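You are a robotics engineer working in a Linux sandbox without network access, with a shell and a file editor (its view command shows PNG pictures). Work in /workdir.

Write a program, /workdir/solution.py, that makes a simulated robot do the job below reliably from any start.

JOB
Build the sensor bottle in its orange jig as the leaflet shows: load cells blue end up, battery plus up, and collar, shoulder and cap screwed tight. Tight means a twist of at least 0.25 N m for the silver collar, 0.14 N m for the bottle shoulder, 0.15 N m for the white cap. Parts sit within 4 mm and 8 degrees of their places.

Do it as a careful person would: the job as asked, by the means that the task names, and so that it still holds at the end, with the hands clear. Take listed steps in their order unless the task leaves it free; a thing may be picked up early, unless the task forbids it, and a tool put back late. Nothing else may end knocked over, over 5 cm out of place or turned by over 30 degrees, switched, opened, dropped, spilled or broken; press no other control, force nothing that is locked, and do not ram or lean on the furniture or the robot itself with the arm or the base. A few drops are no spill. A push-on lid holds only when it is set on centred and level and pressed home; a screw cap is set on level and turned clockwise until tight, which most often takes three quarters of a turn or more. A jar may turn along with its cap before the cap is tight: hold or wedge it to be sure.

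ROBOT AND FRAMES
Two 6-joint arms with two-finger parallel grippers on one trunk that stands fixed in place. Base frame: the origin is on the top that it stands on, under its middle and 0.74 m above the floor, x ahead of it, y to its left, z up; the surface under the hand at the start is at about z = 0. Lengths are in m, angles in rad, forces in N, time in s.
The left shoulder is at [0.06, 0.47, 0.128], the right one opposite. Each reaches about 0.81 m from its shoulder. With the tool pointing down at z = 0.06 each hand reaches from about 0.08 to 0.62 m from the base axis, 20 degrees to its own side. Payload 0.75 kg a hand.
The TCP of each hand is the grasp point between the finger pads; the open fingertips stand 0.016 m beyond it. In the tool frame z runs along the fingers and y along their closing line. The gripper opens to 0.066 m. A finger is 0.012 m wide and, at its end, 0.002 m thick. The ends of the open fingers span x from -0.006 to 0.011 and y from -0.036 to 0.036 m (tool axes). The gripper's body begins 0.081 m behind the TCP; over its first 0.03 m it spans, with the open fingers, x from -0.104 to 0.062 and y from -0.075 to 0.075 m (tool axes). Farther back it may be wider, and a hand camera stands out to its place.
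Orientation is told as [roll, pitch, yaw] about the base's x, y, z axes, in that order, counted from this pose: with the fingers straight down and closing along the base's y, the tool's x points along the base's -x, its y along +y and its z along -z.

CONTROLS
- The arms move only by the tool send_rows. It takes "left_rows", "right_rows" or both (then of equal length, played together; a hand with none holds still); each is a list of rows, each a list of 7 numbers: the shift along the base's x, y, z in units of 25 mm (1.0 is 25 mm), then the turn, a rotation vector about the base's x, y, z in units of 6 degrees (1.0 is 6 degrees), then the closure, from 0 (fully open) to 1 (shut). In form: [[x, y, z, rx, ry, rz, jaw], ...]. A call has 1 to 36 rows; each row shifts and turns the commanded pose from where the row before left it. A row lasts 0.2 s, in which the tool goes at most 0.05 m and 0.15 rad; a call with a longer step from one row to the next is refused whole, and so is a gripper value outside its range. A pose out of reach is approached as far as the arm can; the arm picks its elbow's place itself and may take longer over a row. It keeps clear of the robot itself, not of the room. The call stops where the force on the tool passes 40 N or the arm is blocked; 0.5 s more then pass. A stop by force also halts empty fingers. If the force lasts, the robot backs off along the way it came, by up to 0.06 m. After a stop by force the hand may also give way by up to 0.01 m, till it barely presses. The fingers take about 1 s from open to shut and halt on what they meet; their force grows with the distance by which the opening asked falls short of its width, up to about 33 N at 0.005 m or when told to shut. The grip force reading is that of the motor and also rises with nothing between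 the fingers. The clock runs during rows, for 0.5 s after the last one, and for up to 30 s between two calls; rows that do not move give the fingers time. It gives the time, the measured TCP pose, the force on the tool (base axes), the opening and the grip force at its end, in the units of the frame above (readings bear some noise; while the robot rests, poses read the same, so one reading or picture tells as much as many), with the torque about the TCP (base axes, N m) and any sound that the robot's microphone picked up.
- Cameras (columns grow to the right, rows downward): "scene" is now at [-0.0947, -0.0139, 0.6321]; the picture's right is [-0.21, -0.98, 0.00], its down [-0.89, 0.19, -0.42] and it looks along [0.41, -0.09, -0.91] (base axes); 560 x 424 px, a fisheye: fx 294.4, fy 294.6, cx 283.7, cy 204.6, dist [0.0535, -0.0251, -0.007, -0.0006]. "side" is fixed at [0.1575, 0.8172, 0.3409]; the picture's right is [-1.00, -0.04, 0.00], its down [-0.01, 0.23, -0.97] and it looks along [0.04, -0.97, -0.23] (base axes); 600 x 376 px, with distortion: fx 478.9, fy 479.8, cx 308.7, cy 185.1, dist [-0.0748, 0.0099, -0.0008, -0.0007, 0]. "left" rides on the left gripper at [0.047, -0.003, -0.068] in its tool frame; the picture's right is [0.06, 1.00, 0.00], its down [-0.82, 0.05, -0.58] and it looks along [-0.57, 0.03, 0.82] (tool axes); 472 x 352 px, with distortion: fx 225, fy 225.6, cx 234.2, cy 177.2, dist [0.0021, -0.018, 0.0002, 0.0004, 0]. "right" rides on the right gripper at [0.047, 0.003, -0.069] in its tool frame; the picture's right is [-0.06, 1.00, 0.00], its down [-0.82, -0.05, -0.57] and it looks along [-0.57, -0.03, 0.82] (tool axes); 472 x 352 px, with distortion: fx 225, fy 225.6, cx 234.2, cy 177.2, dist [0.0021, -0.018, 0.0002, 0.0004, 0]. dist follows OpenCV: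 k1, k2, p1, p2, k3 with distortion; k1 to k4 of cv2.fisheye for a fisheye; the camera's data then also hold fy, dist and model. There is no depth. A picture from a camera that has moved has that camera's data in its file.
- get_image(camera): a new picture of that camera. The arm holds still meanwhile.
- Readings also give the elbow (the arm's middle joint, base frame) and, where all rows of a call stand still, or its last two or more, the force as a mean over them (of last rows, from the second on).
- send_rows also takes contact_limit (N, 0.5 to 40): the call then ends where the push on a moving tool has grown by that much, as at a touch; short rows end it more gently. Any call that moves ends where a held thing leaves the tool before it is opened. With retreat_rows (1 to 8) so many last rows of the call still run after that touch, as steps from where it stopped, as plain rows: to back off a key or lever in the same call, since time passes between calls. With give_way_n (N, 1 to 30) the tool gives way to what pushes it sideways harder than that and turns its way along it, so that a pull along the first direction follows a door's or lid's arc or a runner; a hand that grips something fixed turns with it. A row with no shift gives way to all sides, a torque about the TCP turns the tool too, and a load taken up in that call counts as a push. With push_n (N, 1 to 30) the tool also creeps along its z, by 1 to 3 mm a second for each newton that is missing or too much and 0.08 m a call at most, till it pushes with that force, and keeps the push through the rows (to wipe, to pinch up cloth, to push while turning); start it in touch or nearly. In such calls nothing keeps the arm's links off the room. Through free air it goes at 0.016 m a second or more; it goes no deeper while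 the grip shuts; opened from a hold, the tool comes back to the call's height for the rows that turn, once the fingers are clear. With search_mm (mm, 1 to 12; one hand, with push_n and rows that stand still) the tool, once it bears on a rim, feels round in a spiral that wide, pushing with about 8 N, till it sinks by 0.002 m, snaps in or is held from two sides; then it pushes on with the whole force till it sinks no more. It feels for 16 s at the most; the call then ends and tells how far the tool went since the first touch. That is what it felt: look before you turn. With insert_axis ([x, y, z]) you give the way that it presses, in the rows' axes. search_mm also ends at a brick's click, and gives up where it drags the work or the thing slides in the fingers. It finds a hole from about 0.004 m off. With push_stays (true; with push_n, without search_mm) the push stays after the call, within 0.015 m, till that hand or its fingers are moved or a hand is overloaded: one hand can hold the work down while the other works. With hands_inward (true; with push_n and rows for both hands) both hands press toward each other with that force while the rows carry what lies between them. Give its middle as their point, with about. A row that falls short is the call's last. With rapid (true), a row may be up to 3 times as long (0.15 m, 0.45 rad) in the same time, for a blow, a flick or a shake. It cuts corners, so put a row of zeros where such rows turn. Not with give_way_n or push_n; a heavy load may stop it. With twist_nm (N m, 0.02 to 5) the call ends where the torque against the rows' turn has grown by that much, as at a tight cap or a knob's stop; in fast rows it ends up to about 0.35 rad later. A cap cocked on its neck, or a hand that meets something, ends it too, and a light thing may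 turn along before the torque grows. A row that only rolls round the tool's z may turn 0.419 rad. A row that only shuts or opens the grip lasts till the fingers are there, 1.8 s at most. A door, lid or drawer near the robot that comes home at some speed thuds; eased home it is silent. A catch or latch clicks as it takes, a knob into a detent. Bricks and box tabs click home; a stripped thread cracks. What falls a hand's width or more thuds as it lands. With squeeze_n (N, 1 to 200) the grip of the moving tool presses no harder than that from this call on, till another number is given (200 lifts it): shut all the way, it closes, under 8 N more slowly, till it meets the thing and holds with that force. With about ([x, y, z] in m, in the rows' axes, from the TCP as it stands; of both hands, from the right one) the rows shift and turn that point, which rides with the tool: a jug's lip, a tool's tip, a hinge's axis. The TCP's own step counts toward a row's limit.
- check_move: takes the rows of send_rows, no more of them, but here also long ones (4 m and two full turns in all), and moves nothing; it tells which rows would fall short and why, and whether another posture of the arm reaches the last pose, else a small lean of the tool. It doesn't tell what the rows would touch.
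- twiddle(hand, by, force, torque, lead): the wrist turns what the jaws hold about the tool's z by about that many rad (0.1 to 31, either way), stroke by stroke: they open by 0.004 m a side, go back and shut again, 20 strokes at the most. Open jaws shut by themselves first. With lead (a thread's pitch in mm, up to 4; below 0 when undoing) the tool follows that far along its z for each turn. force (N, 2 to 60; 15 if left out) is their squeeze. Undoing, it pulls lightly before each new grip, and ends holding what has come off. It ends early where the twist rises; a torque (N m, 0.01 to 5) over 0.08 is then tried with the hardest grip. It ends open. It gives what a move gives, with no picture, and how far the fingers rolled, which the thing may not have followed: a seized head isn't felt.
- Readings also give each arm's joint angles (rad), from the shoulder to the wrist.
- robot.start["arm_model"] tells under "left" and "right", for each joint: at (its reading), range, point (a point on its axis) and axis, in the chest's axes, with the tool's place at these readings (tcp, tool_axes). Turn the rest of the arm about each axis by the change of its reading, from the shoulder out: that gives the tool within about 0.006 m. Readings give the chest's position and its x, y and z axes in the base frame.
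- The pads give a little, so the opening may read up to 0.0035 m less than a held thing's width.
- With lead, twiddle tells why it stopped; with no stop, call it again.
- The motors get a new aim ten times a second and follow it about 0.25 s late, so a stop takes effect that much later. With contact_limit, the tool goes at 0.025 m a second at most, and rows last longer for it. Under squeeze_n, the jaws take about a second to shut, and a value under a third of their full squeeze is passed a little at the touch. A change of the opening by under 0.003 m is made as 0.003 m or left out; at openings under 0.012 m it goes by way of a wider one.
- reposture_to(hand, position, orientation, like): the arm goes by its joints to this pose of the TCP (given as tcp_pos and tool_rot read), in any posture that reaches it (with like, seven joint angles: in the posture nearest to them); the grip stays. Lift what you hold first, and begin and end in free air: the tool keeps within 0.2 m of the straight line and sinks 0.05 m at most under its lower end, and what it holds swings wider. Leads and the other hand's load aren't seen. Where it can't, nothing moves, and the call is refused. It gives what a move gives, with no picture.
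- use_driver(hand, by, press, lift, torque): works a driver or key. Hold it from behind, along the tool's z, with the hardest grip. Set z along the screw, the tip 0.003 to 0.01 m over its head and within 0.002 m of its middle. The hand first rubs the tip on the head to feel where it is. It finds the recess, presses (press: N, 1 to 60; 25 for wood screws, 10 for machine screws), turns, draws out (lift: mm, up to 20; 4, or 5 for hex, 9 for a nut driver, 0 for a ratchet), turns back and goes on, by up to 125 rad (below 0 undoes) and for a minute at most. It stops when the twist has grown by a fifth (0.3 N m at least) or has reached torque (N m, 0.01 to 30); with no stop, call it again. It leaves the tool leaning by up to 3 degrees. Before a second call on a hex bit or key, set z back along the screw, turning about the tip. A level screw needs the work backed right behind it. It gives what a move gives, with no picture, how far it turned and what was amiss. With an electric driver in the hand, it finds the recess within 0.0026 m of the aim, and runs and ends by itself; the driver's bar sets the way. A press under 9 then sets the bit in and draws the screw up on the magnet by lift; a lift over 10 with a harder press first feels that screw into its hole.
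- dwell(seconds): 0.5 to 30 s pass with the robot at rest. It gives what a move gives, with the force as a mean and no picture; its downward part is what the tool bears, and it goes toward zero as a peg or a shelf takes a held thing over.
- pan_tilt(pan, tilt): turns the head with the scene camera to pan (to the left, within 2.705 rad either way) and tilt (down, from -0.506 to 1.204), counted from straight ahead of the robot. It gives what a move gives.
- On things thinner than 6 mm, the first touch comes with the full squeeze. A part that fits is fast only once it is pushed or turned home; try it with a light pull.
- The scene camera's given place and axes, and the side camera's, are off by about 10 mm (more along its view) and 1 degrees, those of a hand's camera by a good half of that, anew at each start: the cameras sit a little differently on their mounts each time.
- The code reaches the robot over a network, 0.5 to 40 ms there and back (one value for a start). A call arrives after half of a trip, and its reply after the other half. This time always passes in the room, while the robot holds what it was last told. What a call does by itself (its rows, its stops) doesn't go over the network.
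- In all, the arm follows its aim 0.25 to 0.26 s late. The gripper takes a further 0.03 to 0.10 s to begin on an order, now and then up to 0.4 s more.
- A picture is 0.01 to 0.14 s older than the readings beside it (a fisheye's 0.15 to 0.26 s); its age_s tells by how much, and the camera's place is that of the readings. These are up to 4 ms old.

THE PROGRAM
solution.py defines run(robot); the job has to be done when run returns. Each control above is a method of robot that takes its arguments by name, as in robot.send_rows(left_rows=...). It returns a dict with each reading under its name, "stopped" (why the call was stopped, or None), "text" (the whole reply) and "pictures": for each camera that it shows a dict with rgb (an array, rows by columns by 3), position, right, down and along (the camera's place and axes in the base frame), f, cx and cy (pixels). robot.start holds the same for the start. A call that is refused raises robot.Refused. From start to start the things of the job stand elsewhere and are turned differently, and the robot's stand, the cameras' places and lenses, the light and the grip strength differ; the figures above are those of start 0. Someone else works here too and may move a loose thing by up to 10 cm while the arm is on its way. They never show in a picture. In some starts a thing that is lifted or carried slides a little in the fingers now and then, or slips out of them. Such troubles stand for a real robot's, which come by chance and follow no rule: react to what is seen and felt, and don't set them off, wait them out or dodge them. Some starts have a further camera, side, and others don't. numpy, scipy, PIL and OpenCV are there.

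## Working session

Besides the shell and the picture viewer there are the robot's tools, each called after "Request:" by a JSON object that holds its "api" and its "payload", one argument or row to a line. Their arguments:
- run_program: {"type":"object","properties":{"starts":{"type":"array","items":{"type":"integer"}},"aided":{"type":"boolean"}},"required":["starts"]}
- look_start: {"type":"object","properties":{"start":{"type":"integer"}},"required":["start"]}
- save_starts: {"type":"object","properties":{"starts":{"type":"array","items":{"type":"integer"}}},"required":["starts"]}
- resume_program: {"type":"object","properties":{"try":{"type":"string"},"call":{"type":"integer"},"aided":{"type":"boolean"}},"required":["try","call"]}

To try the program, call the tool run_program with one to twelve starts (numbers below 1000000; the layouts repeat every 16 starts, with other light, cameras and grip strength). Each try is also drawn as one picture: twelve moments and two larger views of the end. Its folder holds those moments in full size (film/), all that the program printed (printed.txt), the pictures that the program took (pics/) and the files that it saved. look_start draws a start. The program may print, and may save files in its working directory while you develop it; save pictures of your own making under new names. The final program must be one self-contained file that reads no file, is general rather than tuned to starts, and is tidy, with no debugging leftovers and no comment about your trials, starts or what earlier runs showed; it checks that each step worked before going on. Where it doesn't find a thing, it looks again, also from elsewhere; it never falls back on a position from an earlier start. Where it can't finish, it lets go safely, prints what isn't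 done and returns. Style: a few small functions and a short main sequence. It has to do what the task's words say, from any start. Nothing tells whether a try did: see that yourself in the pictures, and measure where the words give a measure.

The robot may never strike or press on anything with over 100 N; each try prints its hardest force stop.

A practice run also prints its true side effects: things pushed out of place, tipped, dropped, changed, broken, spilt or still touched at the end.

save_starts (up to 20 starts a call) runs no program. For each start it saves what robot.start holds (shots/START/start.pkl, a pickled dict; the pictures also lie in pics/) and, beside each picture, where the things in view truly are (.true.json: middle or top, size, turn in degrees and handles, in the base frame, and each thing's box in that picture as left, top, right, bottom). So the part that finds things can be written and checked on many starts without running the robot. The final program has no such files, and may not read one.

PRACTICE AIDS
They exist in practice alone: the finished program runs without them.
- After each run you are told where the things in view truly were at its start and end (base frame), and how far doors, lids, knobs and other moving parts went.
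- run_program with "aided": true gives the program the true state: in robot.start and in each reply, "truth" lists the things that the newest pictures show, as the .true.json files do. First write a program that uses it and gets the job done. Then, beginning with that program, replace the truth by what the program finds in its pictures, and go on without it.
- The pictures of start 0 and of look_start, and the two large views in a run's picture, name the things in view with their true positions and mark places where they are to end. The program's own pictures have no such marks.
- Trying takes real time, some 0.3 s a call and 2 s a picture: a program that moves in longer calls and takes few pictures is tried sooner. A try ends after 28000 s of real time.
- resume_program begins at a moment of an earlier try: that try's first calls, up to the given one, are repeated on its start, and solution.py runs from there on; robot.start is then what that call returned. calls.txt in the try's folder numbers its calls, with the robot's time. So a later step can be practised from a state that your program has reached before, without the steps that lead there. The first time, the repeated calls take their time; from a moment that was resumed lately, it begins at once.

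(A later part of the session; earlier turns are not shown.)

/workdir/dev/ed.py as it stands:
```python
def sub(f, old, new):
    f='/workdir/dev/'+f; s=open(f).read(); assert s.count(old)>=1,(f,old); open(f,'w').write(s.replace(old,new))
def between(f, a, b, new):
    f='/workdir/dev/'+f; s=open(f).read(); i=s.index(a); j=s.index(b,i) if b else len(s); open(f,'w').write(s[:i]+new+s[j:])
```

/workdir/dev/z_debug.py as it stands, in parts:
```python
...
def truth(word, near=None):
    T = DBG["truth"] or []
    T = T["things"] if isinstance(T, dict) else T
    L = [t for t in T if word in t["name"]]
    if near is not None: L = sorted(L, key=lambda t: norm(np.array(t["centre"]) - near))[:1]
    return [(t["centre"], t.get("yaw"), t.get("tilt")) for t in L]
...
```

```bash
cd /workdir/dev; cat e_arm.py; cat z_debug.py; cat build.sh
```

```text
# ---------------------------------------------------------------- moving an arm

class Setback(Exception):
    """A step did not work out."""


class Arm:
    """One arm.  Each joint sags and trails its command by a dead band; the moves make up for both."""

    SAG = np.array([0, 39, 30, 80, 60, 0]) / 1000
    BAND = np.array([4, 10, 8, 3, 3.3, 4.4]) / 1000
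    ROW = np.r_[[25 * MM] * 3, [6 * DEG] * 3]
    OPEN = 66

    def __init__(self, robot, side):
        self.robot, self.side, self.chain = robot, side, Chain(robot.start, side)
        self.read(robot.start)
        self.lead, self.bias, self.jaw, self.held = np.zeros(6), np.zeros(6), 0.0, None
        self.spin = np.sign(self.chain.axes[5] @ self.chain.tool[:3, 2])
        self.told_mount = inv(tool_pose(robot.start, side)) @ View(robot.start["pictures"][side]).T
        self.calibration = Calibration(self.chain, self.told_mount)

    @property
    def tool(self):
        return self.calibration.tool(self.q)

    def read(self, reply):
        self.reply = reply
        self.q = self.chain.inverse(tool_pose(reply, self.side))
        self.width = reply[self.side + "_gripper_width"] / MM

    def call(self, control, **arguments):
        try:
            self.read(control(**arguments))
        except self.robot.Refused as refusal:
            raise Setback(f"a move was refused: {refusal}") from refusal

    def command(self, aim):
        """The pose to command so that the arm, sagging, comes to these joint angles."""
        return self.chain.forward(aim + self.SAG * self.chain.levers(aim) + self.bias)

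    def send(self, aims):
        """Commands these joint angles in turn.  Returns why the arm stopped short, if it did."""
        rows = []
        for a, b in pairwise(self.command(aim) for aim in [self.q + self.lead, *aims]):
            step = gap(a, b) / self.ROW
            count = int(max(norm(step[:3]) / 1.95, norm(step[3:]) / 1.4)) + 1
            rows += [[*(step / count), self.jaw]] * count
        for i in range(0, len(rows), 36):
            self.call(self.robot.send_rows, **{self.side + "_rows": rows[i:i + 36]})
            if self.reply["stopped"] or "out of reach" in self.reply["text"]:
                self.lead = np.zeros(6)
                return self.reply["stopped"] or "out of reach"
        self.lead = aims[-1] - self.q
        return None

    def reposture(self, q):
        """Goes to these joint angles by the joints, however the elbow is bent now."""
        T = self.command(q)
        angles = Rotation.from_matrix(T[:3, :3] @ TOOL_DOWN).as_euler("xyz")
        self.call(self.robot.reposture_to, hand=self.side, position=T[:3, 3].tolist(),
                  orientation=angles.tolist(), like=np.insert(q, 2, 0).tolist())
        self.lead = q - self.q

    def follow(self, path, stride=35):
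        """Goes through these joint angles, by so many millimetres a row at the most."""
        aims, q, lead = [], self.q, np.clip(self.lead, -self.BAND, self.BAND)
        for goal in path:
            lead = np.where(np.abs(goal - q) > 0.7 * self.BAND + 0.002, np.sign(goal - q) * self.BAND, lead)
            rows = int(self.sweep(q, goal) / (stride * MM) * 1.4) + 1
            shares = np.linspace(0, 1, rows + 1)[1:]
            shares = 0.6 * shares + 0.4 * (1 - np.cos(np.pi * shares)) / 2
            aims += [q + lead + (goal - q) * share for share in shares]
            q = goal
        stopped = self.send(aims)
        lead = np.clip(self.lead, -self.BAND, self.BAND)
        self.lead, self.bias = lead, 0.9 * (self.bias + self.lead - lead)
        if stopped:
            raise Setback(f"the {self.side} arm stopped: {stopped}")

    def sweep(self, a, b):
        """How far the hand travels between two postures; a turn counts as at a 0.27 m radius."""
        steps = [gap(p, q) for p, q in pairwise(map(self.chain.forward, np.linspace(a, b, 5)))]
        return 4 * max(max(norm(step[:3]), 0.27 * norm(step[3:])) for step in steps)

    def joints(self, goal):
        q = self.calibration.joints(goal)
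        if q is None:
            raise Setback(f"out of the {self.side} arm's reach")
        return q

    def go(self, goal, within=3, stride=12):
        """Takes the tool straight to this pose, till it is within so many millimetres."""
        for _ in range(4):
            start = self.tool
            step = gap(start, goal)
            if norm(step[:3]) < within * MM and norm(step[3:]) < 0.4 * within * DEG:
                return
            legs = int(norm(step[:3]) / 0.03) + 1
            self.follow([self.joints(moved(start, step * (i + 1) / legs)) for i in range(legs)], stride)

    def lower(self, goal, point=(0, 0, 0), within=0.4):
        """Comes down on this pose in small steps, steering the given point of the tool, till it is
        there or stands on something.  Returns how far above the pose it has stopped.

        The joints that lower the hand never turn back, so only the first has a dead band to cross.
        """
        spot = apply(goal, point)
        slopes = self.chain.jacobian(self.q, spot)
        swing, pressing = slopes[:3, 0], -slopes[2] @ self.lead - np.abs(slopes[2]) @ self.BAND
        for i in range(40):
            tool = self.tool
            miss, turn = spot - apply(tool, point), gap(tool, goal)[3:]
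            if miss[2] > -within * MM or pressing > 8 * MM:
                break
            aside, drop = miss @ unit(swing), np.clip(-0.35 * miss[2], 0.8 * MM, 6 * MM)
            if abs(aside) > within * MM and miss[2] > -2.5 * MM and i < 16:
                drop = 0
            along = np.clip(0.7 * (miss * [1, 1, 0] - aside * unit(swing)), -0.5 * drop, 0.5 * drop)
            turn *= 0.5 * (miss[2] < -5 * MM and norm(turn) > 0.7 * DEG)
            aim = self.lead + self.joints(moved(tool @ pose(point), np.r_[along - Z * drop, turn]) @ inv(pose(point)))
            lead = np.clip(aim[0] - self.q[0], -0.007, 0.007)
            if abs(aside) > 0.75 * within * MM:
                aim[0] += 0.5 * aside / norm(swing) + np.sign(aside) * max(0, 0.003 - np.sign(aside) * lead)
            else:
                aim[0] -= 0.3 * lead
            if self.send([aim]):
                break
            sunk = apply(tool, point)[2] - apply(self.tool, point)[2]
            pressing = max(min(pressing, 0), pressing + drop - 1.15 * max(sunk, 0))
            note("   step", None, None, "h %.1f drop %.1f sunk %.1f pressing %.1f fz %.1f" % (-miss[2] / MM - sunk / MM, drop / MM, sunk / MM, pressing / MM, self.reply[self.side + "_force"][2]))
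        return apply(self.tool, point)[2] - spot[2]

    def roll(self, angle):
        """Turns the wrist alone, clockwise as seen from above."""
        steps = np.linspace(0, angle, int(abs(angle) / 0.14) + 2)[1:]
        self.send([self.q + self.lead + np.eye(6)[5] * self.spin * step for step in steps])

    @property
    def twist(self):
        return self.reply[self.side + "_wrist_torque"][2]

    def grip(self, width):
        """Sets the opening in millimetres."""
        self.jaw = float(np.clip(1 - width / self.OPEN, 0, 1))
        self.send([self.q + self.lead] * 3)

    def look(self):
        """A picture from the hand's camera, which is placed where the calibration puts it."""
        view = View(self.robot.get_image(camera=self.side)["pictures"][self.side])
        view.T = self.tool @ self.calibration.mount
        if self.held:
            self.held.T = self.tool @ self.held.in_hand
        return view

    @property
    def fingers(self):
        """The fingers as the hand's camera sees them."""
        return Body(Mesh(finger_faces(self.width) + knuckle_faces(self.width)), inv(self.calibration.mount))


# ================================================================ development hooks
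import pickle, time, os
np.set_printoptions(precision=1, suppress=True, linewidth=200)
DBG = dict(calls=0, n=0, t0=time.time(), truth=None)
LOG = open("log.txt", "w")
def fmt(a):
    if isinstance(a, np.ndarray) and a.shape == (6,): return "[%s mm %s deg]" % (np.round(a[:3] / MM, 1), np.round(a[3:] / DEG, 1))
    if isinstance(a, (float, np.floating)): return "%.2f" % a
    return str(a)
def log(*a):
    LOG.write("%4d " % DBG["calls"] + " ".join(fmt(x) for x in a) + "\n"); LOG.flush()
def overlay(view, bodies, sc=2):
    im = np.clip(255 * (np.clip(view.rgb, 0, 255) / 255) ** 0.8, 0, 255).astype(np.uint8)[..., ::-1]
    im = cv2.resize(im, None, fx=sc, fy=sc, interpolation=cv2.INTER_CUBIC)
    for k, (b, e) in enumerate([x for x in zip(bodies, outline(view, bodies, 4)) if x[1] is not None]):
        for u in view.project(apply(b.T, e[0])) if len(e[0]) else []:
            u = (u + .5) * sc - .5
            cv2.circle(im, (int(round(u[0])), int(round(u[1]))), 1, [(0, 255, 255), (255, 0, 255), (255, 255, 0), (0, 0, 255)][k % 4], -1)
    return im if view.fisheye else im[::-1, ::-1].copy()
def note(tag, view=None, bodies=None, *a):
    if view is not None:
        os.makedirs("ov", exist_ok=True)
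        cv2.imwrite("ov/%04d%s.jpg" % (DBG["calls"], a[0] if tag == "search" else ""), overlay(view, bodies))
        a = a + tuple("%.2f/%d" % (b.match, b.count) for b in bodies if b.cov is not None)
    log(tag, *a)
class Spy:
    def __init__(self, robot):
        self.robot, self.start, self.Refused = robot, robot.start, robot.Refused
        DBG["truth"] = robot.start.get("truth")
    def __getattr__(self, name):
        if name.startswith("__"): raise AttributeError(name)
        f = getattr(self.robot, name)
        def call(**kw):
            r = f(**kw); DBG["calls"] += 1
            if name == "get_image" and r.get("truth"): DBG["truth"] = r["truth"]
            if r.get("stopped"): log("STOPPED", name, r["stopped"])
            for k in r:
                if k not in self.start and k not in ("truth", "taken") and "mean force" not in k and "joints allow" not in k: log("EXTRA", name, k, str(r[k])[:200])
            for line in r.get("text", "").splitlines():
                if any(w in line.lower() for w in ("sound", "heard", "thud", "crack", "click")): log("SOUND", line[:200])
            return r
        return call
def truth(word, near=None):
    T = DBG["truth"] or []
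    T = T["things"] if isinstance(T, dict) else T
    L = [t for t in T if word in t["name"]]
    if near is not None: L = sorted(L, key=lambda t: norm(np.array(t["centre"]) - near))[:1]
    return [(t["centre"], t.get("yaw"), t.get("tilt")) for t in L]
def checkpoint(bench, tag):
    robot = bench.robot
    bench.robot = None
    for a in bench.arms: a.robot = None
    def plain(x):
        if isinstance(x, (Thing, Arm, Calibration, Chain, Bench, Place, Grip)):
            if id(x) not in ids:
                ids[id(x)] = len(objs); objs.append(None)
                objs[ids[id(x)]] = (type(x).__name__, {k: plain(v) for k, v in x.__dict__.items() if k != "mesh"})
            return ("@", ids[id(x)])
        if isinstance(x, list): return [plain(v) for v in x if not isinstance(v, tuple)]
        if isinstance(x, dict): return {k: plain(v) for k, v in x.items()}
        return x
    ids, objs = {}, []
    plain(bench)
    pickle.dump((DBG["calls"], objs), open("state_%d.pkl" % DBG["calls"], "wb"))
    bench.robot = robot
    for a in bench.arms: a.robot = robot
    log("=== checkpoint", tag, "real %.0f s" % (time.time() - DBG["t0"]))
def restore(path, robot):
    DBG["calls"], objs = pickle.load(open(path, "rb"))
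    made = [globals()[n].__new__(globals()[n]) for n, _ in objs]
    def live(x):
        if isinstance(x, tuple) and len(x) == 2 and isinstance(x[0], str) and x[0] == "@": return made[x[1]]
        if isinstance(x, list): return [live(v) for v in x]
        if isinstance(x, dict): return {k: live(v) for k, v in x.items()}
        return x
    for m, (n, d) in zip(made, objs):
        m.__dict__.update({k: live(v) for k, v in d.items()})
        if n == "Thing": m.mesh = mesh_of(m.kind)
        if n in ("Arm", "Bench"): m.robot = robot
    return made[0]
def describe(leg, target):
    arm, grip, take, put, place = leg
    return "%s w%.0f t%d -> %s" % (arm.side, grip.width, grip.tilt, "direct" if place is target else "%s %s" % (np.round(place.T[:2, 3] / MM).astype(int), "up" if place.T[2, 2] > 0.5 else "lying"))
#!/bin/bash
# build.sh [extra files]
cd /workdir/dev; cat [a-k]_*.py "$@" > /workdir/solution.py
python -m py_compile /workdir/solution.py
```

```bash
cd /workdir/dev; cat c_shapes.py; cat t17.py; cat tS.py; cat g_grips.py | head -80
```

```text
# ---------------------------------------------------------------- shapes (in millimetres)

def lathe(profile, stuff, at=(0, 0), steps=48):
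    """Faces of a turned shape.  The profile's (radius, height) points run up its outside."""
    angles = np.linspace(0, 2 * np.pi, steps + 1)
    rings = [np.c_[at[0] + r * np.cos(angles), at[1] + r * np.sin(angles), np.full(steps + 1, z)]
             for r, z in profile]
    stuff = [stuff] * len(profile) if isinstance(stuff, str) else stuff
    return [([a[i], a[i + 1], b[i + 1], b[i]], m)
            for a, b, m in zip(rings, rings[1:], stuff) for i in range(steps)]


def loft(lower, upper, stuff):
    """Faces of the solid between two convex outlines, both anticlockwise from above."""
    n = len(lower)
    walls = [[lower[i], lower[(i + 1) % n], upper[(i + 1) % n], upper[i]] for i in range(n)]
    return [(face, stuff) for face in walls + [lower[::-1], upper]]


def rectangle(x, y, z, length, width):
    return [(x + a * length / 2, y + b * width / 2, z) for a, b in ((-1, -1), (1, -1), (1, 1), (-1, 1))]


def block(x, y, length, width, bottom, top, stuff):
    return loft(rectangle(x, y, bottom, length, width), rectangle(x, y, top, length, width), stuff)


def placed(faces, T):
    return [(apply(T, face), stuff) for face, stuff in faces]


def finger_section(width, z):
    """A finger's outline at this depth of the tool's frame."""
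    x0, x1, y0, y1 = np.array([-1.6, 8.4, -0.1, 1.4]) + np.array([-15.8, 8.1, 4.4, 18.9]) * (16 - z) / 42
    return rectangle((x0 + x1) / 2, (width + y0 + y1) / 2, z, x1 - x0, y1 - y0)


def finger_faces(width):
    return mirrored(loft(finger_section(width, -26), finger_section(width, 16), "finger"))


def knuckle_faces(width):
    """Roughly what else of the hand blocks its camera's view."""
    root = loft(finger_section(width, -44), finger_section(width, -26), "blind")
    return mirrored(root + block(0, width / 2 + 21, 44, 28, -62, -39.5, "blind"))


def mirrored(faces):
    return faces + [([(x, -y, z) for x, y, z in face[::-1]], stuff) for face, stuff in faces]


def pad_faces():
    """A curved black shell on a white spine, whose foot is the tab that goes into the slot."""
    def arc(radius, angle, z):
        return radius * np.cos(angle) - PAD_RADIUS, radius * np.sin(angle), z
    angles, faces = np.linspace(-40, 40, 11) * DEG, block(0, 0, 3.5, 16, 0, 90.05, "white")
    for a, b in zip(angles, angles[1:]):
        stave = loft(*([arc(26.9, a, z), arc(31, a, z), arc(31, b, z), arc(26.9, b, z)]
                       for z in (14.8, 90)), "black")
        faces += [stave[i] for i in (1, 3, 4, 5) + (0,) * bool(a == angles[0]) + (2,) * bool(b == angles[-1])]
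    return faces


def slot_faces(cell, pad, top):
    """The openings for a cell and a pad at these points."""
    return [(rectangle(*cell, top + 0.02, 8.8, 12.8), "hole"), (rectangle(*pad, top + 0.02, 4.3, 16.8), "hole")]


def frame_faces():
    """The green base with its eight slots, and the tube."""
    faces = lathe([(0, 17.5), (31, 17.5), (31, BASE_TOP), (0, BASE_TOP)], "green")
    faces += lathe([(10.5, BASE_TOP), (10.5, TUBE_TOP), (7.4, TUBE_TOP), (7.4, 100), (0, 100)],
                   ["metal", "metal", "hole", "hole"])
    slots = slot_faces((CELL_RADIUS, 0), (PAD_RADIUS, 0), BASE_TOP)
    return faces + [face for turn in QUARTERS for face in placed(slots, turn)]


def rack_faces():
    faces = block(0, 0, 115.7, 229.5, 0, 6, "white")
    for y in RACK_ROWS:
        faces += block(-30, y, 16.8, 20.8, 6, 18.3, "white") + block(28.3, y, 18.5, 30.8, 6, 18.3, "white")
        faces += slot_faces((-30, y), (28.3, y), 18.3)
    return faces


BASE_TOP, TUBE_TOP, CELL_RADIUS, PAD_RADIUS = 42, 126, 16.65, 25.3
RACK_ROWS = (-82.5, -27.5, 27.5, 82.5)
QUARTERS = [pose(turn=Z * k * 90 * DEG) for k in range(4)]
SHAPES = {
    "jig": block(0, 0, 100.3, 100.3, 0, 5, "orange"),
    "frame": frame_faces(),
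    "rack": rack_faces(),
    "stand": block(0, 0, 44, 44, 0, 5, "white") + lathe([(12.2, 5), (12.2, 25), (8.7, 25), (8.7, 5)], "white"),
    "weight": lathe([(0, 0), (7, 0), (7, 111), (0, 111)], "brass"),
    "cell": block(0, 0, 8, 12, 0, 54.4, "metal") + block(0, 0, 8, 12, 54.4, 64, "blue"),
    "pad": pad_faces(),
    "collar": lathe([(0, 0), (30.8, 0), (30.8, 5), (25, 5), (25, 29), (22.7, 29), (22.7, 24), (0, 24)],
                    "metal"),
    "board": lathe([(0, 0), (22.3, 0), (22.3, 1.8), (15.3, 1.8), (15.3, 13), (12.7, 13), (12.7, 2), (0, 2)],
                   "purple"),
    "battery": lathe([(0, 0), (12.1, 0), (12.1, 21), (9.7, 21), (0, 21)], ["yellow"] * 3 + ["metal"]),
    "shoulder": lathe([(0, 25), (28, 25), (28, 0), (30.8, 0), (30.8, 29.5), (17.4, 58.2), (12.9, 58.2),
                       (12.9, 79), (0, 79)], "green"),
    "ring": lathe([(14.3, 0), (21.2, 0), (21.2, 8.5), (14.3, 8.5), (14.3, 0)], "teal"),
    "cap": lathe([(0, 0), (16.8, 0), (16.8, 16.7), (0, 16.7)], "white"),
}

def ztruth(kind):
    T = DBG["truth"] or []
    T = T["things"] if isinstance(T, dict) else T
    return [(t["centre"][2], *t["foot_top_z"]) for t in T if kind in t["name"]]

TRUE = {}
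def yaw_of(arm, kind):
    arm.robot.get_image(camera=arm.side)
    y = truth(kind)[0][1]
    last, total = TRUE.get(kind, (y, 0))
    total += (last - y + 100) % 360 - 100
    TRUE[kind] = y, total
    return int(total)

def regrip(bench, arm, part, q6):
    q = arm.joints(raised(part.T, 0.02) @ part.grip.grasps[0])
    bench.travel(arm, np.r_[q[:5], q6 * arm.spin])
    spot(bench, arm, part, SEATED, 6)
    part.T = pose(part.T[:3, 3])
    pinch(arm, part, pose(turn=Z * angle_about(Z, Y, arm.tool[:3, 1])) @ part.grip.grasps[0])


def turn_stroke(arm, needed):
    part = arm.held
    yaw_of(arm, part.kind)
    arm.send([arm.lead + arm.joints(raised(arm.tool, -4 * MM))])
    n = 0
    while arm.spin * (arm.q[5] + arm.lead[5]) < 2.75:
        before = arm.q[5]
        arm.roll(24 * DEG if arm.spin * arm.q[5] < 2.3 else 8 * DEG)
        part.turns += arm.spin * (arm.q[5] - before) / (2 * np.pi)
        n += 1
        if n % 5 == 0: yaw_of(arm, part.kind)
    yaw_of(arm, part.kind)
    return part.turns > part.place.turns - 0.6

def sweep(bench, arm, part, goal, step=4, press=4, limit=0.55, tries=14):
    way = np.sign(goal - yaw_of(arm, KIND))
    out = []
    for k in range(tries):
        regrip(bench, arm, part, -2.5 * way + 0.13 * way * k)
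        if press: arm.send([arm.lead + arm.joints(raised(arm.tool, -press * MM))])
        while abs(arm.q[5]) < 2.7:
            arm.roll(way * step * DEG)
            tw = arm.twist * way; total = yaw_of(arm, KIND)
            out.append("%d/%d" % (tw * 100, total))
            if tw > limit or way * (total - goal) >= 0 or not holds(arm): break
        let_go(arm, Place(part.T, 0))
        out.append("|")
        if way * (total - goal) >= 0: break
    print("to", goal, "press", press, ":", *out, ztruth(KIND))

def run(robot):
    robot = Spy(robot)
    bench = restore(STATE, robot)
    frame = bench.one("frame")
    kind, height, depth, holder, extras = [s for s in STACK if s[0] == KIND][0]
    part = find(bench, kind, *bench.all(kind))
    install(bench, part, Place(raised(frame.T, height), depth, bench.one(holder), **extras))
    arm = [a for a in bench.arms if not bench.parked(a)][0]
    for args in SWEEPS:
        sweep(bench, arm, part, *args)
STATE="/workdir/runs/053_start107/state_352.pkl"; KIND="collar"; SWEEPS=[(1030,20),(1200,4,4,0.55,5),(1030,4,4,0.55,4)]


# ---------------------------------------------------------------- choosing arms and grips

class Grip:
    """One way to pinch a kind of part.  Its grasps differ only by turns under which the part looks the same."""

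    def __init__(self, width, gape, tilt, cost, grasps):
        self.width, self.gape, self.tilt, self.cost, self.grasps = width, gape, tilt, cost, grasps


def grips(width, gape, height, holds, sides=(0,), alike=15, off_axis=0, cost=0):
    """Grips of this width at this height of a part, in millimetres and degrees.

    Each hold is the hand's tilt toward its camera's side and the point of the fingers (x, z) that
    lies on the part's axis; the first hold is preferred.
    """
    for rank, (tilt, x, z) in enumerate(holds):
        hand = pose(Z * height * MM, -Y * tilt * DEG) @ pose(turn=TOOL_DOWN) @ pose(-np.array([x, 0, z]) * MM)
        for side in sides:
            grasps = [pose(X * off_axis * MM, Z * (side + yaw) * DEG) @ hand for yaw in range(0, 360, alike)]
            yield Grip(width, gape, tilt, cost + 0.12 * rank, grasps)


GRIPS = {
    "weight": [*grips(14, 30, 104, [(tilt, 3, 9) for tilt in (10, 0, 20, 30, 40)])],
    "cell": [*grips(12, 20, 57, [(-4, 8, 11), (-12, 6, 11), (22, 0.5, 11), (30, 1, 11), (-20, 6, 11)], alike=180),
             *grips(12, 20, 57, [(40, 1.5, 11), (-30, 5, 11)], alike=180, cost=0.8),
             *grips(12, 20, 57, [(50, 2, 11)], alike=180, cost=2)],
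    "pad": [*grips(7.5, 13, 85, [(tilt, 3, 12.5) for tilt in (15, 20, 10, 5, 0)], (90, 270), 360, 2),
            *grips(7.5, 13, 85, [(tilt, 3, 12.5) for tilt in (-5, 30)], (90, 270), 360, 2, cost=0.9),
            *grips(7.5, 13, 85, [(tilt, 3, 12.5) for tilt in (-10, -25)], (90, 270), 360, 2, cost=2.2)],
    "collar": [*grips(50, 66, 20, [(0, 1, 8), (15, 3, 8), (30, 3, 8), (45, 3, 8)])],
    "board": [*grips(30.6, 39, 10, [(tilt, 3, 12) for tilt in (0, 10, 20, 30, 40)])],
    "battery": [*grips(24.2, 40, 16.5, [(tilt, 3, 13) for tilt in (0, 10, 20, 30, 40)])],
    "shoulder": [*grips(25.8, 42, 70, [(0, 1, 9), (20, 3, 10), (74, 4, 10), (-64, 2, 10), (82, 4, 10), (-74, 2, 10),
                                       (56, 4, 10), (-56, 2, 10), (95, 5, 10), (-95, -1, 10), (109, 7.5, 10)]),
                 *grips(61.6, 66, 16, [(tilt, 3, 10) for tilt in (109, -109, 90, -90, 128, -128, 75, -143)], cost=0.7)],
    "ring": [*grips(42.4, 58, 5, [(tilt, 3, 13.5) for tilt in (0, 10, 20, 30, 40)])],
    "cap": [*grips(33.6, 50, 9, [(0, 1, 11), (15, 3, 11), (30, 3, 11), (45, 3, 11)])],
}
LYING = pose([-0.0373, 0, 0.0379], Y * 109 * DEG)


class Place:
    """Where a part rests, and on or in what.

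    The part has to rise by the depth to come free, and comes and goes by way of the gate.
    It is let go the drop above its rest.  On a thread, it needs the twist to be tight.
    """

    def __init__(self, T, depth=0.025, holder=None, way_out=Z * 0.012, drop=0, thread=(0, 0, 0)):
        self.T, self.depth, self.holder, self.drop = T, depth, holder, drop
        self.twist, self.turns, self.sink = thread
        self.release, self.hover = raised(T, drop), raised(T, depth + 0.008)
        self.gate = pose(way_out) @ self.hover


def best_grasp(space, place, grip):
    """The cost and the grasp with which the arm is best at ease at this place."""
    arm, gape, rated, best = space.arm, grip.gape, [], (np.inf, None)
    if place.twist and abs(grip.tilt) > 50:
        return best
    for grasp in grip.grasps:
        if apply(place.release @ grasp, hand_cloud(gape)[0][::10])[:, 2].min() < 0:
            continue
        postures = []
        for T in (place.release, place.gate, place.hover):
            postures.append(arm.calibration.joints(T @ grasp, 2))
            if strain(postures[-1]) is None:
                break
        else:
            rated.append((max(map(strain, postures)), postures, grasp))
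    for cost, postures, grasp in sorted(rated, key=lambda entry: entry[0]):
        if cost >= best[0] - 0.1:
            break
        if space.room(postures[0], gape) > 0.7 * MM:
            rooms = [space.room(q, gape) for q in postures]
            cost += 1.5 * np.exp(-min(rooms) / 0.003) + np.exp(-rooms[1] / 0.01)
            if min(rooms) > 0.7 * MM and cost < best[0]:
```

```bash
cd /workdir; ls; ls start0 start0/pics; cat start0/pics/000_scene.true.json 2>/dev/null | head -c 200; ls shots/0/pics; python - <<'E'
import json
d=json.load(open('/workdir/shots/0/pics/000_scene.true.json'))
T=d['things'] if isinstance(d,dict) else d
for t in T: print({k:v for k,v in t.items() if k!='box'})
E
```

```text
__pycache__
dev
pics
runs
shots
solution.py
start0
surveys
start0:
pics

start0/pics:
000_left.json
000_left.png
000_right.json
000_right.png
000_scene.json
000_scene.png
000_side.json
000_side.png
000_left.json
000_left.png
000_left.true.json
000_right.json
000_right.png
000_right.true.json
000_scene.json
000_scene.png
000_scene.true.json
000_side.json
000_side.png
000_side.true.json
{'name': 'load cell', 'centre': [0.225, 0.277, 0.038], 'size': [0.008, 0.012, 0.064], 'yaw': 0.0, 'tilt': 0, 'foot_top_z': [0.006, 0.07]}
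{'name': 'black grip pad', 'centre': [0.281, 0.277, 0.051], 'size': [0.011, 0.04, 0.09], 'yaw': 180.0, 'tilt': 3, 'foot_top_z': [0.006, 0.096]}
{'name': 'load cell', 'centre': [0.225, 0.222, 0.038], 'size': [0.008, 0.012, 0.064], 'yaw': 0.0, 'tilt': 0, 'foot_top_z': [0.006, 0.07]}
{'name': 'black grip pad', 'centre': [0.281, 0.222, 0.051], 'size': [0.011, 0.04, 0.09], 'yaw': 180.0, 'tilt': 3, 'foot_top_z': [0.006, 0.096]}
{'name': 'load cell', 'centre': [0.225, 0.167, 0.038], 'size': [0.008, 0.012, 0.064], 'yaw': 0.0, 'tilt': 0, 'foot_top_z': [0.006, 0.07]}
{'name': 'black grip pad', 'centre': [0.281, 0.167, 0.051], 'size': [0.011, 0.04, 0.09], 'yaw': 180.0, 'tilt': 3, 'foot_top_z': [0.006, 0.096]}
{'name': 'load cell', 'centre': [0.225, 0.112, 0.038], 'size': [0.008, 0.012, 0.064], 'yaw': 0.0, 'tilt': 0, 'foot_top_z': [0.006, 0.07]}
{'name': 'black grip pad', 'centre': [0.281, 0.112, 0.051], 'size': [0.011, 0.04, 0.09], 'yaw': 180.0, 'tilt': 3, 'foot_top_z': [0.006, 0.096]}
{'name': 'brass weight', 'centre': [0.32, -0.125, 0.062], 'size': [0.014, 0.014, 0.111], 'yaw': -90.0, 'tilt': 0, 'foot_top_z': [0.006, 0.117]}
{'name': 'purple sensor board', 'centre': [0.304, -0.31, 0.007], 'size': [0.044, 0.044, 0.013], 'yaw': -175.0, 'tilt': 0, 'foot_top_z': [0.0, 0.013]}
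{'name': 'yellow battery', 'centre': [0.205, -0.256, 0.011], 'size': [0.024, 0.024, 0.021], 'yaw': 74.0, 'tilt': 0, 'foot_top_z': [0.0, 0.021]}
{'name': 'teal light ring', 'centre': [0.118, -0.112, 0.005], 'size': [0.042, 0.042, 0.009], 'yaw': 55.0, 'tilt': 0, 'foot_top_z': [0.0, 0.009]}
{'name': 'silver collar', 'centre': [0.147, 0.007, 0.015], 'size': [0.062, 0.06, 0.029], 'yaw': 7.0, 'tilt': 0, 'foot_top_z': [0.0, 0.029]}
{'name': 'bottle shoulder', 'centre': [0.362, -0.014, 0.025], 'size': [0.062, 0.062, 0.079], 'yaw': 66.0, 'tilt': 109, 'foot_top_z': [-0.018, 0.069]}
{'name': 'white cap', 'centre': [0.192, -0.125, 0.009], 'size': [0.034, 0.033, 0.017], 'yaw': -129.0, 'tilt': 0, 'foot_top_z': [0.0, 0.017]}
{'name': 'bottle frame', 'centre': [0.255, -0.02, 0.066], 'size': [0.062, 0.062, 0.12], 'yaw': -90.0, 'tilt': 0, 'foot_top_z': [0.006, 0.126]}
```

```bash
cd /workdir/runs; ls | tail -22; for r in 061* 063* 069*; do echo "== $r"; cat $r/printed.txt | cut -c1-1500; done
```

```text
052_start112
052_start113
052_start114
052_start115
053_start106
053_start107
054_start107
055_start107
056_start107
057_start83
058_start107
059_start107
060_start107
061_start107
062_start107
063_start107
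064_start107
065_start107
066_start107
067_start107
068_start107
069_start107
== 061_start107
stroke 10/78 15/157 18/237 10/316
stroke 316 12/396 13/476 14/556 11/636
stroke 635 13/715 13/795 9/875 12/955
stroke 954 9/1031 11/1035 14/1038 9/1041 12/1044 12/1047 12/1050 7/1053 12/1056 19/1058 16/1059 22/1060 23/1063 30/1066 33/1068 36/1071 37/1074 46/1076 42/1079 46/1082 65/1082
undo 1082 -31/1079 -43/1077 -45/1074 -39/1071 -35/1068 -30/1064 -25/1061 -27/1058 -17/1055 -15/1052 -11/1049 -13/1046 -7/1043 -13/1040 -13/1037 -9/1034 -11/1031 -10/1028
turn 0 12/1030 12/1033 14/1036 11/1039 11/1042 11/1045 13/1048 12/1051 18/1054 18/1057 20/1060 28/1063 30/1065 17/1065 16/1065 32/1068 33/1071 40/1073 47/1076 44/1079 42/1082 56/1082 after 1082 [(0.132, 0.117, 0.146)]
== 063_start107
stroke 12/79 15/158 16/234 10/314
stroke 314 14/393 12/473 11/553 10/633
stroke 633 13/713 13/795 17/875 11/955
stroke 954 13/977 11/981 16/985 11/989 10/994 11/998 12/1001 11/1005 12/1009 14/1013 12/1017 8/1021 13/1026 10/1029 12/1033 12/1037 15/1041 13/1045 11/1049 15/1053 12/1057 12/1061 16/1065 11/1069 14/1073 13/1077 18/1081 28/1084 28/1086 19/1088 37/1090 49/1093 54/1096
stroke 1096 28/1099 33/1103 28/1106 11/1111 12/1115 17/1119 10/1123 46/1126 30/1131 13/1134 43/1138 54/1140
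stroke 1140 40/1143 36/1143 28/1143 9/1143 67/1143
stroke 1142 17/1146 44/1150 43/1150 41/1150 26/1150 22/1150 69/1150
stroke 1150 15/1153 40/1157 73/1158
== 069_start107
to 1030 press 4 : 11/976 11/995 14/1016 16/1036 | [(0.132, 0.117, 0.147)]
to 1200 press 4 : 8/1039 9/1043 8/1047 10/1051 14/1055 18/1059 28/1063 34/1067 41/1071 44/1075 54/1078 70/1081 | 32/1081 24/1081 41/1081 73/1081 | 22/1081 61/1081 | 60/1081 | 42/1081 24/1081 17/1081 53/1081 64/1081 | [(0.131, 0.117, 0.146)]
to 1030 press 4 : 36/1078 25/1078 15/1079 54/1077 64/1075 | 24/1076 34/1075 43/1074 40/1070 34/1066 25/1062 24/1057 17/1053 14/1049 12/1045 15/1041 13/1037 13/1033 15/1029 | [(0.132, 0.117, 0.146)]
```

```bash
cd /workdir/runs; for r in 065* 066* 068*; do echo "== $r"; cat $r/printed.txt | cut -c1-1800; done; ls 068*
```

```text
== 065_start107
stroke 14/79 9/156 14/234 14/314
stroke 314 12/393 12/473 8/553 13/633
stroke 633 11/713 11/793 15/873 15/954
stroke 953 13/976 13/980 11/984
stroke 984 11/988 15/992 13/996 10/1000 11/1004
stroke 1004 10/1007 12/1012 14/1015 11/1020 8/1023
stroke 1023 13/1026 12/1030 10/1034 11/1038 13/1043
stroke 1042 12/1046 9/1050 10/1054 11/1058 9/1062
stroke 1062 13/1066 11/1069 11/1074 13/1077 20/1081
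stroke 1081 17/1085 28/1088 27/1090 26/1090 47/1092
stroke 1091 37/1094 54/1096
stroke 1096 61/1098
stroke 1098 72/1098
stroke 1098 64/1101
stroke 1100 31/1102 42/1105 34/1108 64/1108
stroke 1108 16/1112 13/1115 15/1119 39/1123 17/1124
stroke 1124 20/1127 30/1131 61/1134
stroke 1134 15/1137 23/1139 2/1139 13/1141 18/1143
stroke 1142 16/1146 21/1150 51/1152 22/1155 17/1156
stroke 1156 18/1159 20/1160 67/1160
stroke 1159 17/1161 18/1162 27/1162 62/1164
stroke 1164 38/1167 33/1167 25/1167 13/1167 56/1167
stroke 1167 26/1170 45/1170 34/1170 23/1170 39/1170
stroke 1170 19/1173 26/1177 56/1177
== 066_start107
stroke 13/79 12/159 13/235 13/315
stroke 315 11/394 12/474 14/554 13/634
stroke 634 9/714 14/795 15/875 11/956
stroke 955 10/979 11/983 9/987
stroke 987 10/990 10/994 12/998 12/1002 10/1006
stroke 1006 10/1010 10/1013 14/1017 13/1021 11/1025
stroke 1026 9/1027 13/1031 12/1035 8/1039 15/1043
stroke 1042 13/1046 12/1050 10/1054 11/1058 12/1062
stroke 1062 4/1065 13/1069 11/1073 15/1077 15/1081
stroke 1081 17/1084 13/1088 19/1090 22/1090 50/1093
stroke 1093 56/1094
stroke 1094 25/1097 52/1100 43/1102 28/1104 38/1105
stroke 1104 18/1105 18/1107 39/1110 80/1113
stroke 1112 13/1116 18/1120 42/1123 33/1123 16/1123
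stroke 1123 68/1125
stroke 1125 21/1128 64/1131
stroke 1131 16/1135 16/1136 14/1138 22/1141 45/1145
stroke 1144 20/1147 18/1151 17/1155 51/1157 26/1157
stroke 1156 12/1157 20/1159 20/1163 34/1167 71/1169
stroke 1168 34/1172 39/1172 32/1172 30/1172 9/1172
stroke 1172 27/1175 56/1175
stroke 1175 18/1179 39/1182 27/1186 62/1189
== 068_start107
[{'name': 'black grip pad', 'centre': [0.254, -0.046, 0.072], 'size': [0.011, 0.04, 0.09], 'yaw': -91.0, 'tilt': 1, 'foot_top_z': [0.027, 0.118]}, {'name': 'silver collar', 'centre': [0.254, -0.021, 0.133], 'size': [0.062, 0.06, 0.029], 'yaw': 72.0, 'tilt': 1, 'foot_top_z': [0.118, 0.148]}]
to 1030 press 4 : 15/965 11/985 15/1004 10/1024 12/1044 | [(0.132, 0.117, 0.148)]
to 1120 press 4 : 8/1048 13/1052 11/1056 14/1060 11/1064 12/1067 5/1072 11/1075 9/1079 13/1083 14/1087 22/1091 12/1093 20/1094 34/1097 32/1100 54/1103 13/1106 26/1109 13/1113 11/1117 15/1122 | [(0.131, 0.117, 0.146)]
to 1020 press 4 : 15/1118 16/1114 17/1110 50/1107 28/1105 21/1102 28/1099 47/1099 37/1099 20/1096 33/1094 17/1094 51/1093 52/1090 34/1086 27/1082 17/1078 16/1074 16/1069 12/1065 11/1061 12/1058 12/1053 15/1049 11/1045 12/1041 10/1037 11/1033 12/1029 11/1025 12/1021 16/1017 | [(0.133, 0.116, 0.149)]
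to 1120 press 14 : 7/1018 13/1022 11/1025 11/1029 9/1033 12/1037 15/1041 14/1045 13/1049 13/1053 9/1057 11/1061 11/1065 10/1069 15/1073 12/1077 10/1081 13/1085 17/1088 21/1092 18/1096 30/1099 27/1102 28/1105 18/1109 12/1113 12/1117 10/1121 | [(0.131, 0.117, 0.146)]
to 1300 press 4 : 15/1125 18/1130 14/1135 13/1137 59/1137 | 12/1141 18/1146 37/1147 26/1147 35/1147 40/1151 67/1154 | 15/1157 18/1162 74/1165 | 41/1168 73/1168 | 27/1171 64/1171 | 24/1175 56/1179 | 18/1184 16/1189 53/1193 48/1193 25/1193 44/1193 37/1192 4/1191 | 72/1193 | 46/1193 31/1193 10/1193 39/1193 65/1193 | 26/1193 22/1193 74/1193 | 57/1193 | 64/1193 | 26/1193 17/1193 41/1193 68/1193 | 24/1192 61/1193 | 70/1193 | 47/1193 36/1193 13/1193 51/1193 62/1193 | 26/1192 22/1193 68/1193 | 65/1193 | 61/1193 | 36/1193 15/1193 60/1193 | 21/1193 65/1193 | 75/1193 | 42/1193 26/1193 5/1193 61/1193 | 23/1193 34/1193 68/1193 | [(0.131, 0.116, 0.146)]
calls.txt
film
film.png
log.txt
ov
pics
printed.txt
solution.py
```

```bash
cd /workdir/runs/068_start107; ls pics | tail -5; ls pics | wc -l; ls film; tail -5 log.txt | cut -c1-250; tail -3 calls.txt
```

```text
981_right.png
988_right.json
988_right.png
990_right.json
990_right.png
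438
00_647s.png
01_690s.png
02_690s.png
03_766s.png
04_807s.png
05_895s.png
06_942s.png
07_1046s.png
08_1102s.png
09_1222s.png
10_1286s.png
11_1412s.png
1557    step h 3.1 drop 1.6 sunk 1.3 pressing -2.3 fz 2.8
1558    step h 1.6 drop 1.1 sunk 1.5 pressing -2.3 fz 2.5
1559    step h 0.3 drop 0.8 sunk 1.3 pressing -2.3 fz 2.7
1559 lowered [[-0.1  0.7 -0.3] mm [-0.2 -0.1 -0.3] deg]
1560 gripped 51.00
1571 1409.9 s send_rows
1572 1411.2 s send_rows
1573 1412.3 s send_rows
```

View /workdir/runs/068_start107/film.png

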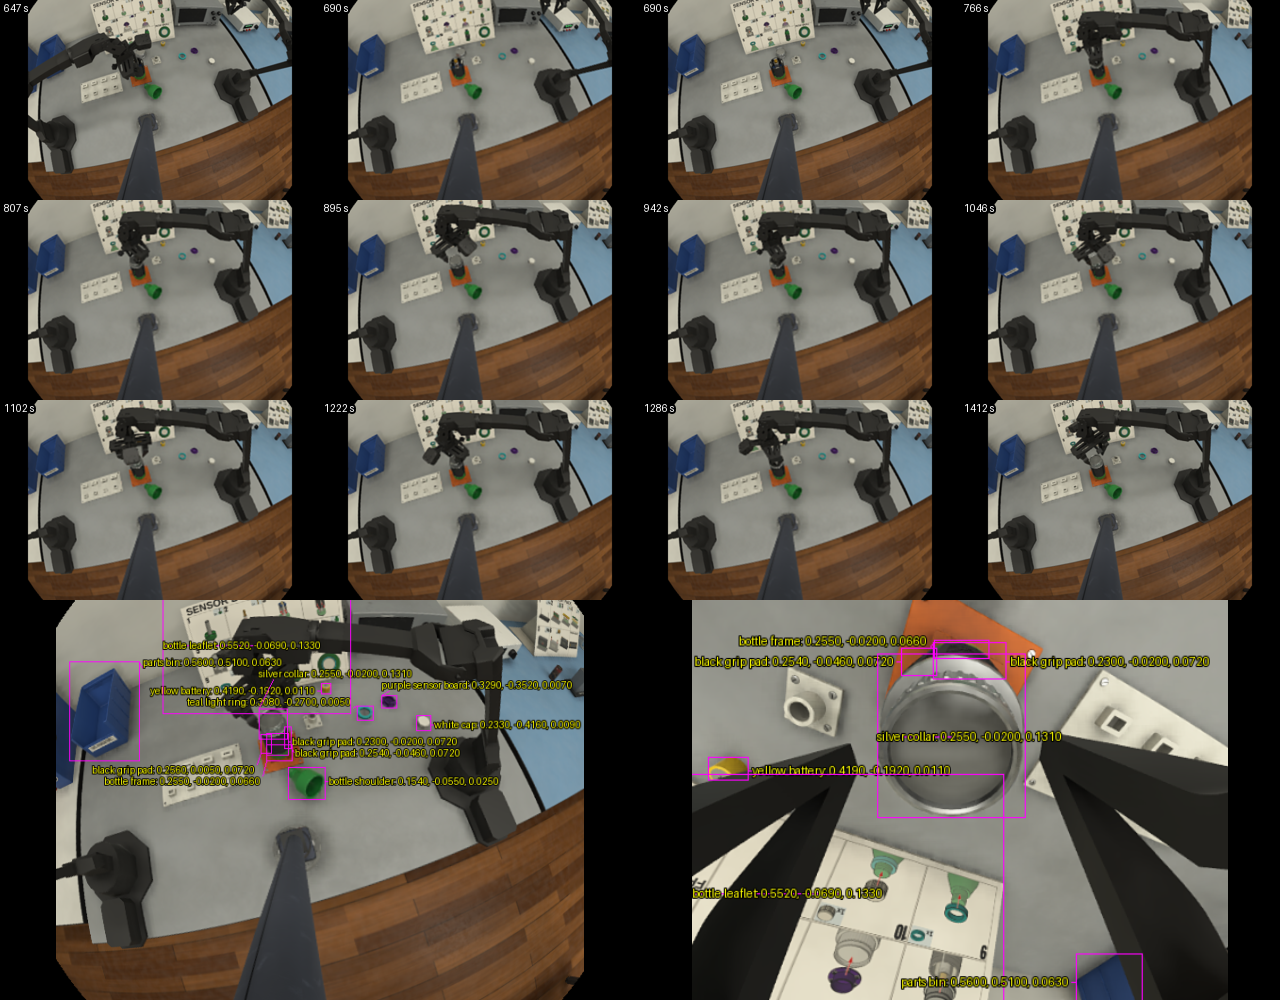

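```bash
cd /workdir/dev; cp t17.py t18.py; python - <<'E'
from ed import *
sub('t18.py','''out.append("%d/%d" % (tw * 100, total))''','''out.append("%d/%d/%s" % (tw * 100, total, under()))''')
sub('t18.py','''TRUE = {}''','''def under():
    f = [x[1] for x in truth("frame")]
    p = [(x[1] + 45) % 90 - 45 for x in truth("pad") if x[0][2] > 0.06]
    return ("f%d" % f[0] if f else "") + ("p%d" % np.median(p) if p else "")

TRUE = {}''')
E
echo 'STATE="/workdir/runs/053_start107/state_565.pkl"; KIND="collar"; SWEEPS=[(1030,20),(1300,4,4,0.55,9)]' > tS.py; ./build.sh z_debug.py t18.py tS.py
```

```text
(no output)
```

Request:
{"api": "resume_program", "payload": {
  "try": "053_start107",
  "call": 565,
  "aided": true
}}

```text
start 107: the program ran to its end; ended at 1038 s after 483 calls; force stops 0; side effects: none; picture: runs/070_start107/film.png
truly, at the start (base frame, m): load cell middle [0.225, 0.277, 0.038], turned 0.0 degrees; black grip pad middle [0.281, 0.277, 0.051], turned 180.0 degrees; load cell middle [0.225, 0.222, 0.038], turned 0.0 degrees; black grip pad middle [0.281, 0.222, 0.051], turned 180.0 degrees; load cell middle [0.225, 0.167, 0.038], turned 0.0 degrees; black grip pad middle [0.281, 0.167, 0.051], turned 180.0 degrees; load cell middle [0.225, 0.112, 0.038], turned 0.0 degrees; black grip pad middle [0.281, 0.112, 0.051], turned 180.0 degrees; brass weight middle [0.32, -0.125, 0.062], turned -90.0 degrees; purple sensor board middle [0.329, -0.352, 0.007], turned -30.0 degrees; yellow battery middle [0.419, -0.192, 0.011], turned -85.0 degrees; teal light ring middle [0.308, -0.27, 0.005], turned 10.0 degrees; silver collar middle [0.389, -0.056, 0.015], turned -80.0 degrees; bottle shoulder middle [0.154,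 -0.055, 0.025], turned 12.0 degrees; white cap middle [0.233, -0.416, 0.009], turned -82.0 degrees; bottle frame middle [0.255, -0.02, 0.066], turned -90.0 degrees
truly, at the end (base frame, m): black grip pad middle [0.281, -0.021, 0.072], turned -2.0 degrees; load cell middle [0.271, -0.02, 0.058], turned -1.0 degrees; black grip pad middle [0.256, 0.005, 0.072], turned 88.0 degrees; black grip pad middle [0.229, -0.02, 0.072], turned 178.0 degrees; load cell middle [0.255, -0.036, 0.058], turned 89.0 degrees; black grip pad middle [0.254, -0.046, 0.072], turned -92.0 degrees; brass weight middle [0.255, -0.02, 0.082], turned -79.0 degrees; purple sensor board middle [0.329, -0.352, 0.007], turned -30.0 degrees; yellow battery middle [0.419, -0.192, 0.011], turned -85.0 degrees; teal light ring middle [0.308, -0.27, 0.005], turned 10.0 degrees; silver collar middle [0.255, -0.02, 0.131], turned -174.0 degrees; bottle shoulder middle [0.154, -0.055, 0.025], turned 12.0 degrees; white cap middle [0.233, -0.416, 0.009], turned -82.0 degrees; bottle frame middle [0.255, -0.02, 0.066], turned -91.0 degrees; bottle leaflet middle [0.552, -0.069, 0.133], turned -90.0 degrees; parts bin middle [0.56, 0.51, 0.063], turned -87.0 degrees
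truly, parts that move: oscilloscope scale knob turns from 0 (shut) to 270 (open) degrees: 0 at the start, 0 to 0 on the way, 0 at the end; oscilloscope time knob turns from 0 (shut) to 270 (open) degrees: 0 at the start, 0 to 0 on the way, 0 at the end; oscilloscope level knob turns from 0 (shut) to 270 (open) degrees: 0 at the start, 0 to 0 on the way, 0 at the end
to 1030 press 4 : 10/974/f-91p-1 9/994/f-91p-1 13/1014/f-91p-1 12/1034/f-91p-1 | [(0.132, 0.117, 0.147)]
to 1300 press 4 : 10/1038/f-91p-1 13/1042/f-91p-1 14/1046/f-91p-1 10/1050/f-91p-1 13/1054/f-91p-1 14/1058/f-91p-1 11/1062/f-91p-1 13/1066/f-91p-1 8/1070/f-91p-1 10/1074/f-91p-1 13/1078/f-90p0 19/1082/f-90p-1 31/1085/f-91p-1 42/1089/f-91p-1 56/1093/f-91p-2 | 33/1095/f-91p-2 30/1099/f-91p-2 66/1101/f-91p-2 | 32/1103/f-91p-2 26/1107/f-91p-2 14/1109/f-91p-2 13/1113/f-91p-2 15/1118/f-91p-2 17/1121/f-91p-2 11/1125/f-91p-2 13/1130/f-91p-2 15/1133/f-91p-2 12/1137/f-91p-2 16/1142/f-91p-2 13/1145/f-91p-2 15/1150/f-91p-2 17/1153/f-91p-2 19/1158/f-91p-2 10/1161/f-91p-2 16/1165/f-91p-2 19/1169/f-91p-2 13/1174/f-91p-2 14/1178/f-91p-2 16/1181/f-91p-2 17/1186/f-91p-2 56/1189/f-91p-2 | 47/1189/f-91p-2 73/1189/f-91p-2 | 55/1189/f-91p-2 53/1189/f-91p-2 24/1189/f-91p-2 35/1189/f-91p-2 45/1189/f-91p-2 6/1187/f-89p0 11/1187/f-90p-1 | 39/1189/f-91p-2 35/1189/f-91p-2 15/1189/f-91p-2 49/1189/f-91p-2 66/1189/f-91p-2 | 15/1189/f-91p-2 35/1189/f-91p-2 68/1189/f-91p-2 | 69/1189/f-91p-2 | 46/1189/f-91p-2 42/1189/f-91p-2 24/1189/f-91p-2 12/1189/f-91p-2 59/1189/f-91p-2 | [(0.131, 0.116, 0.146)]
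```

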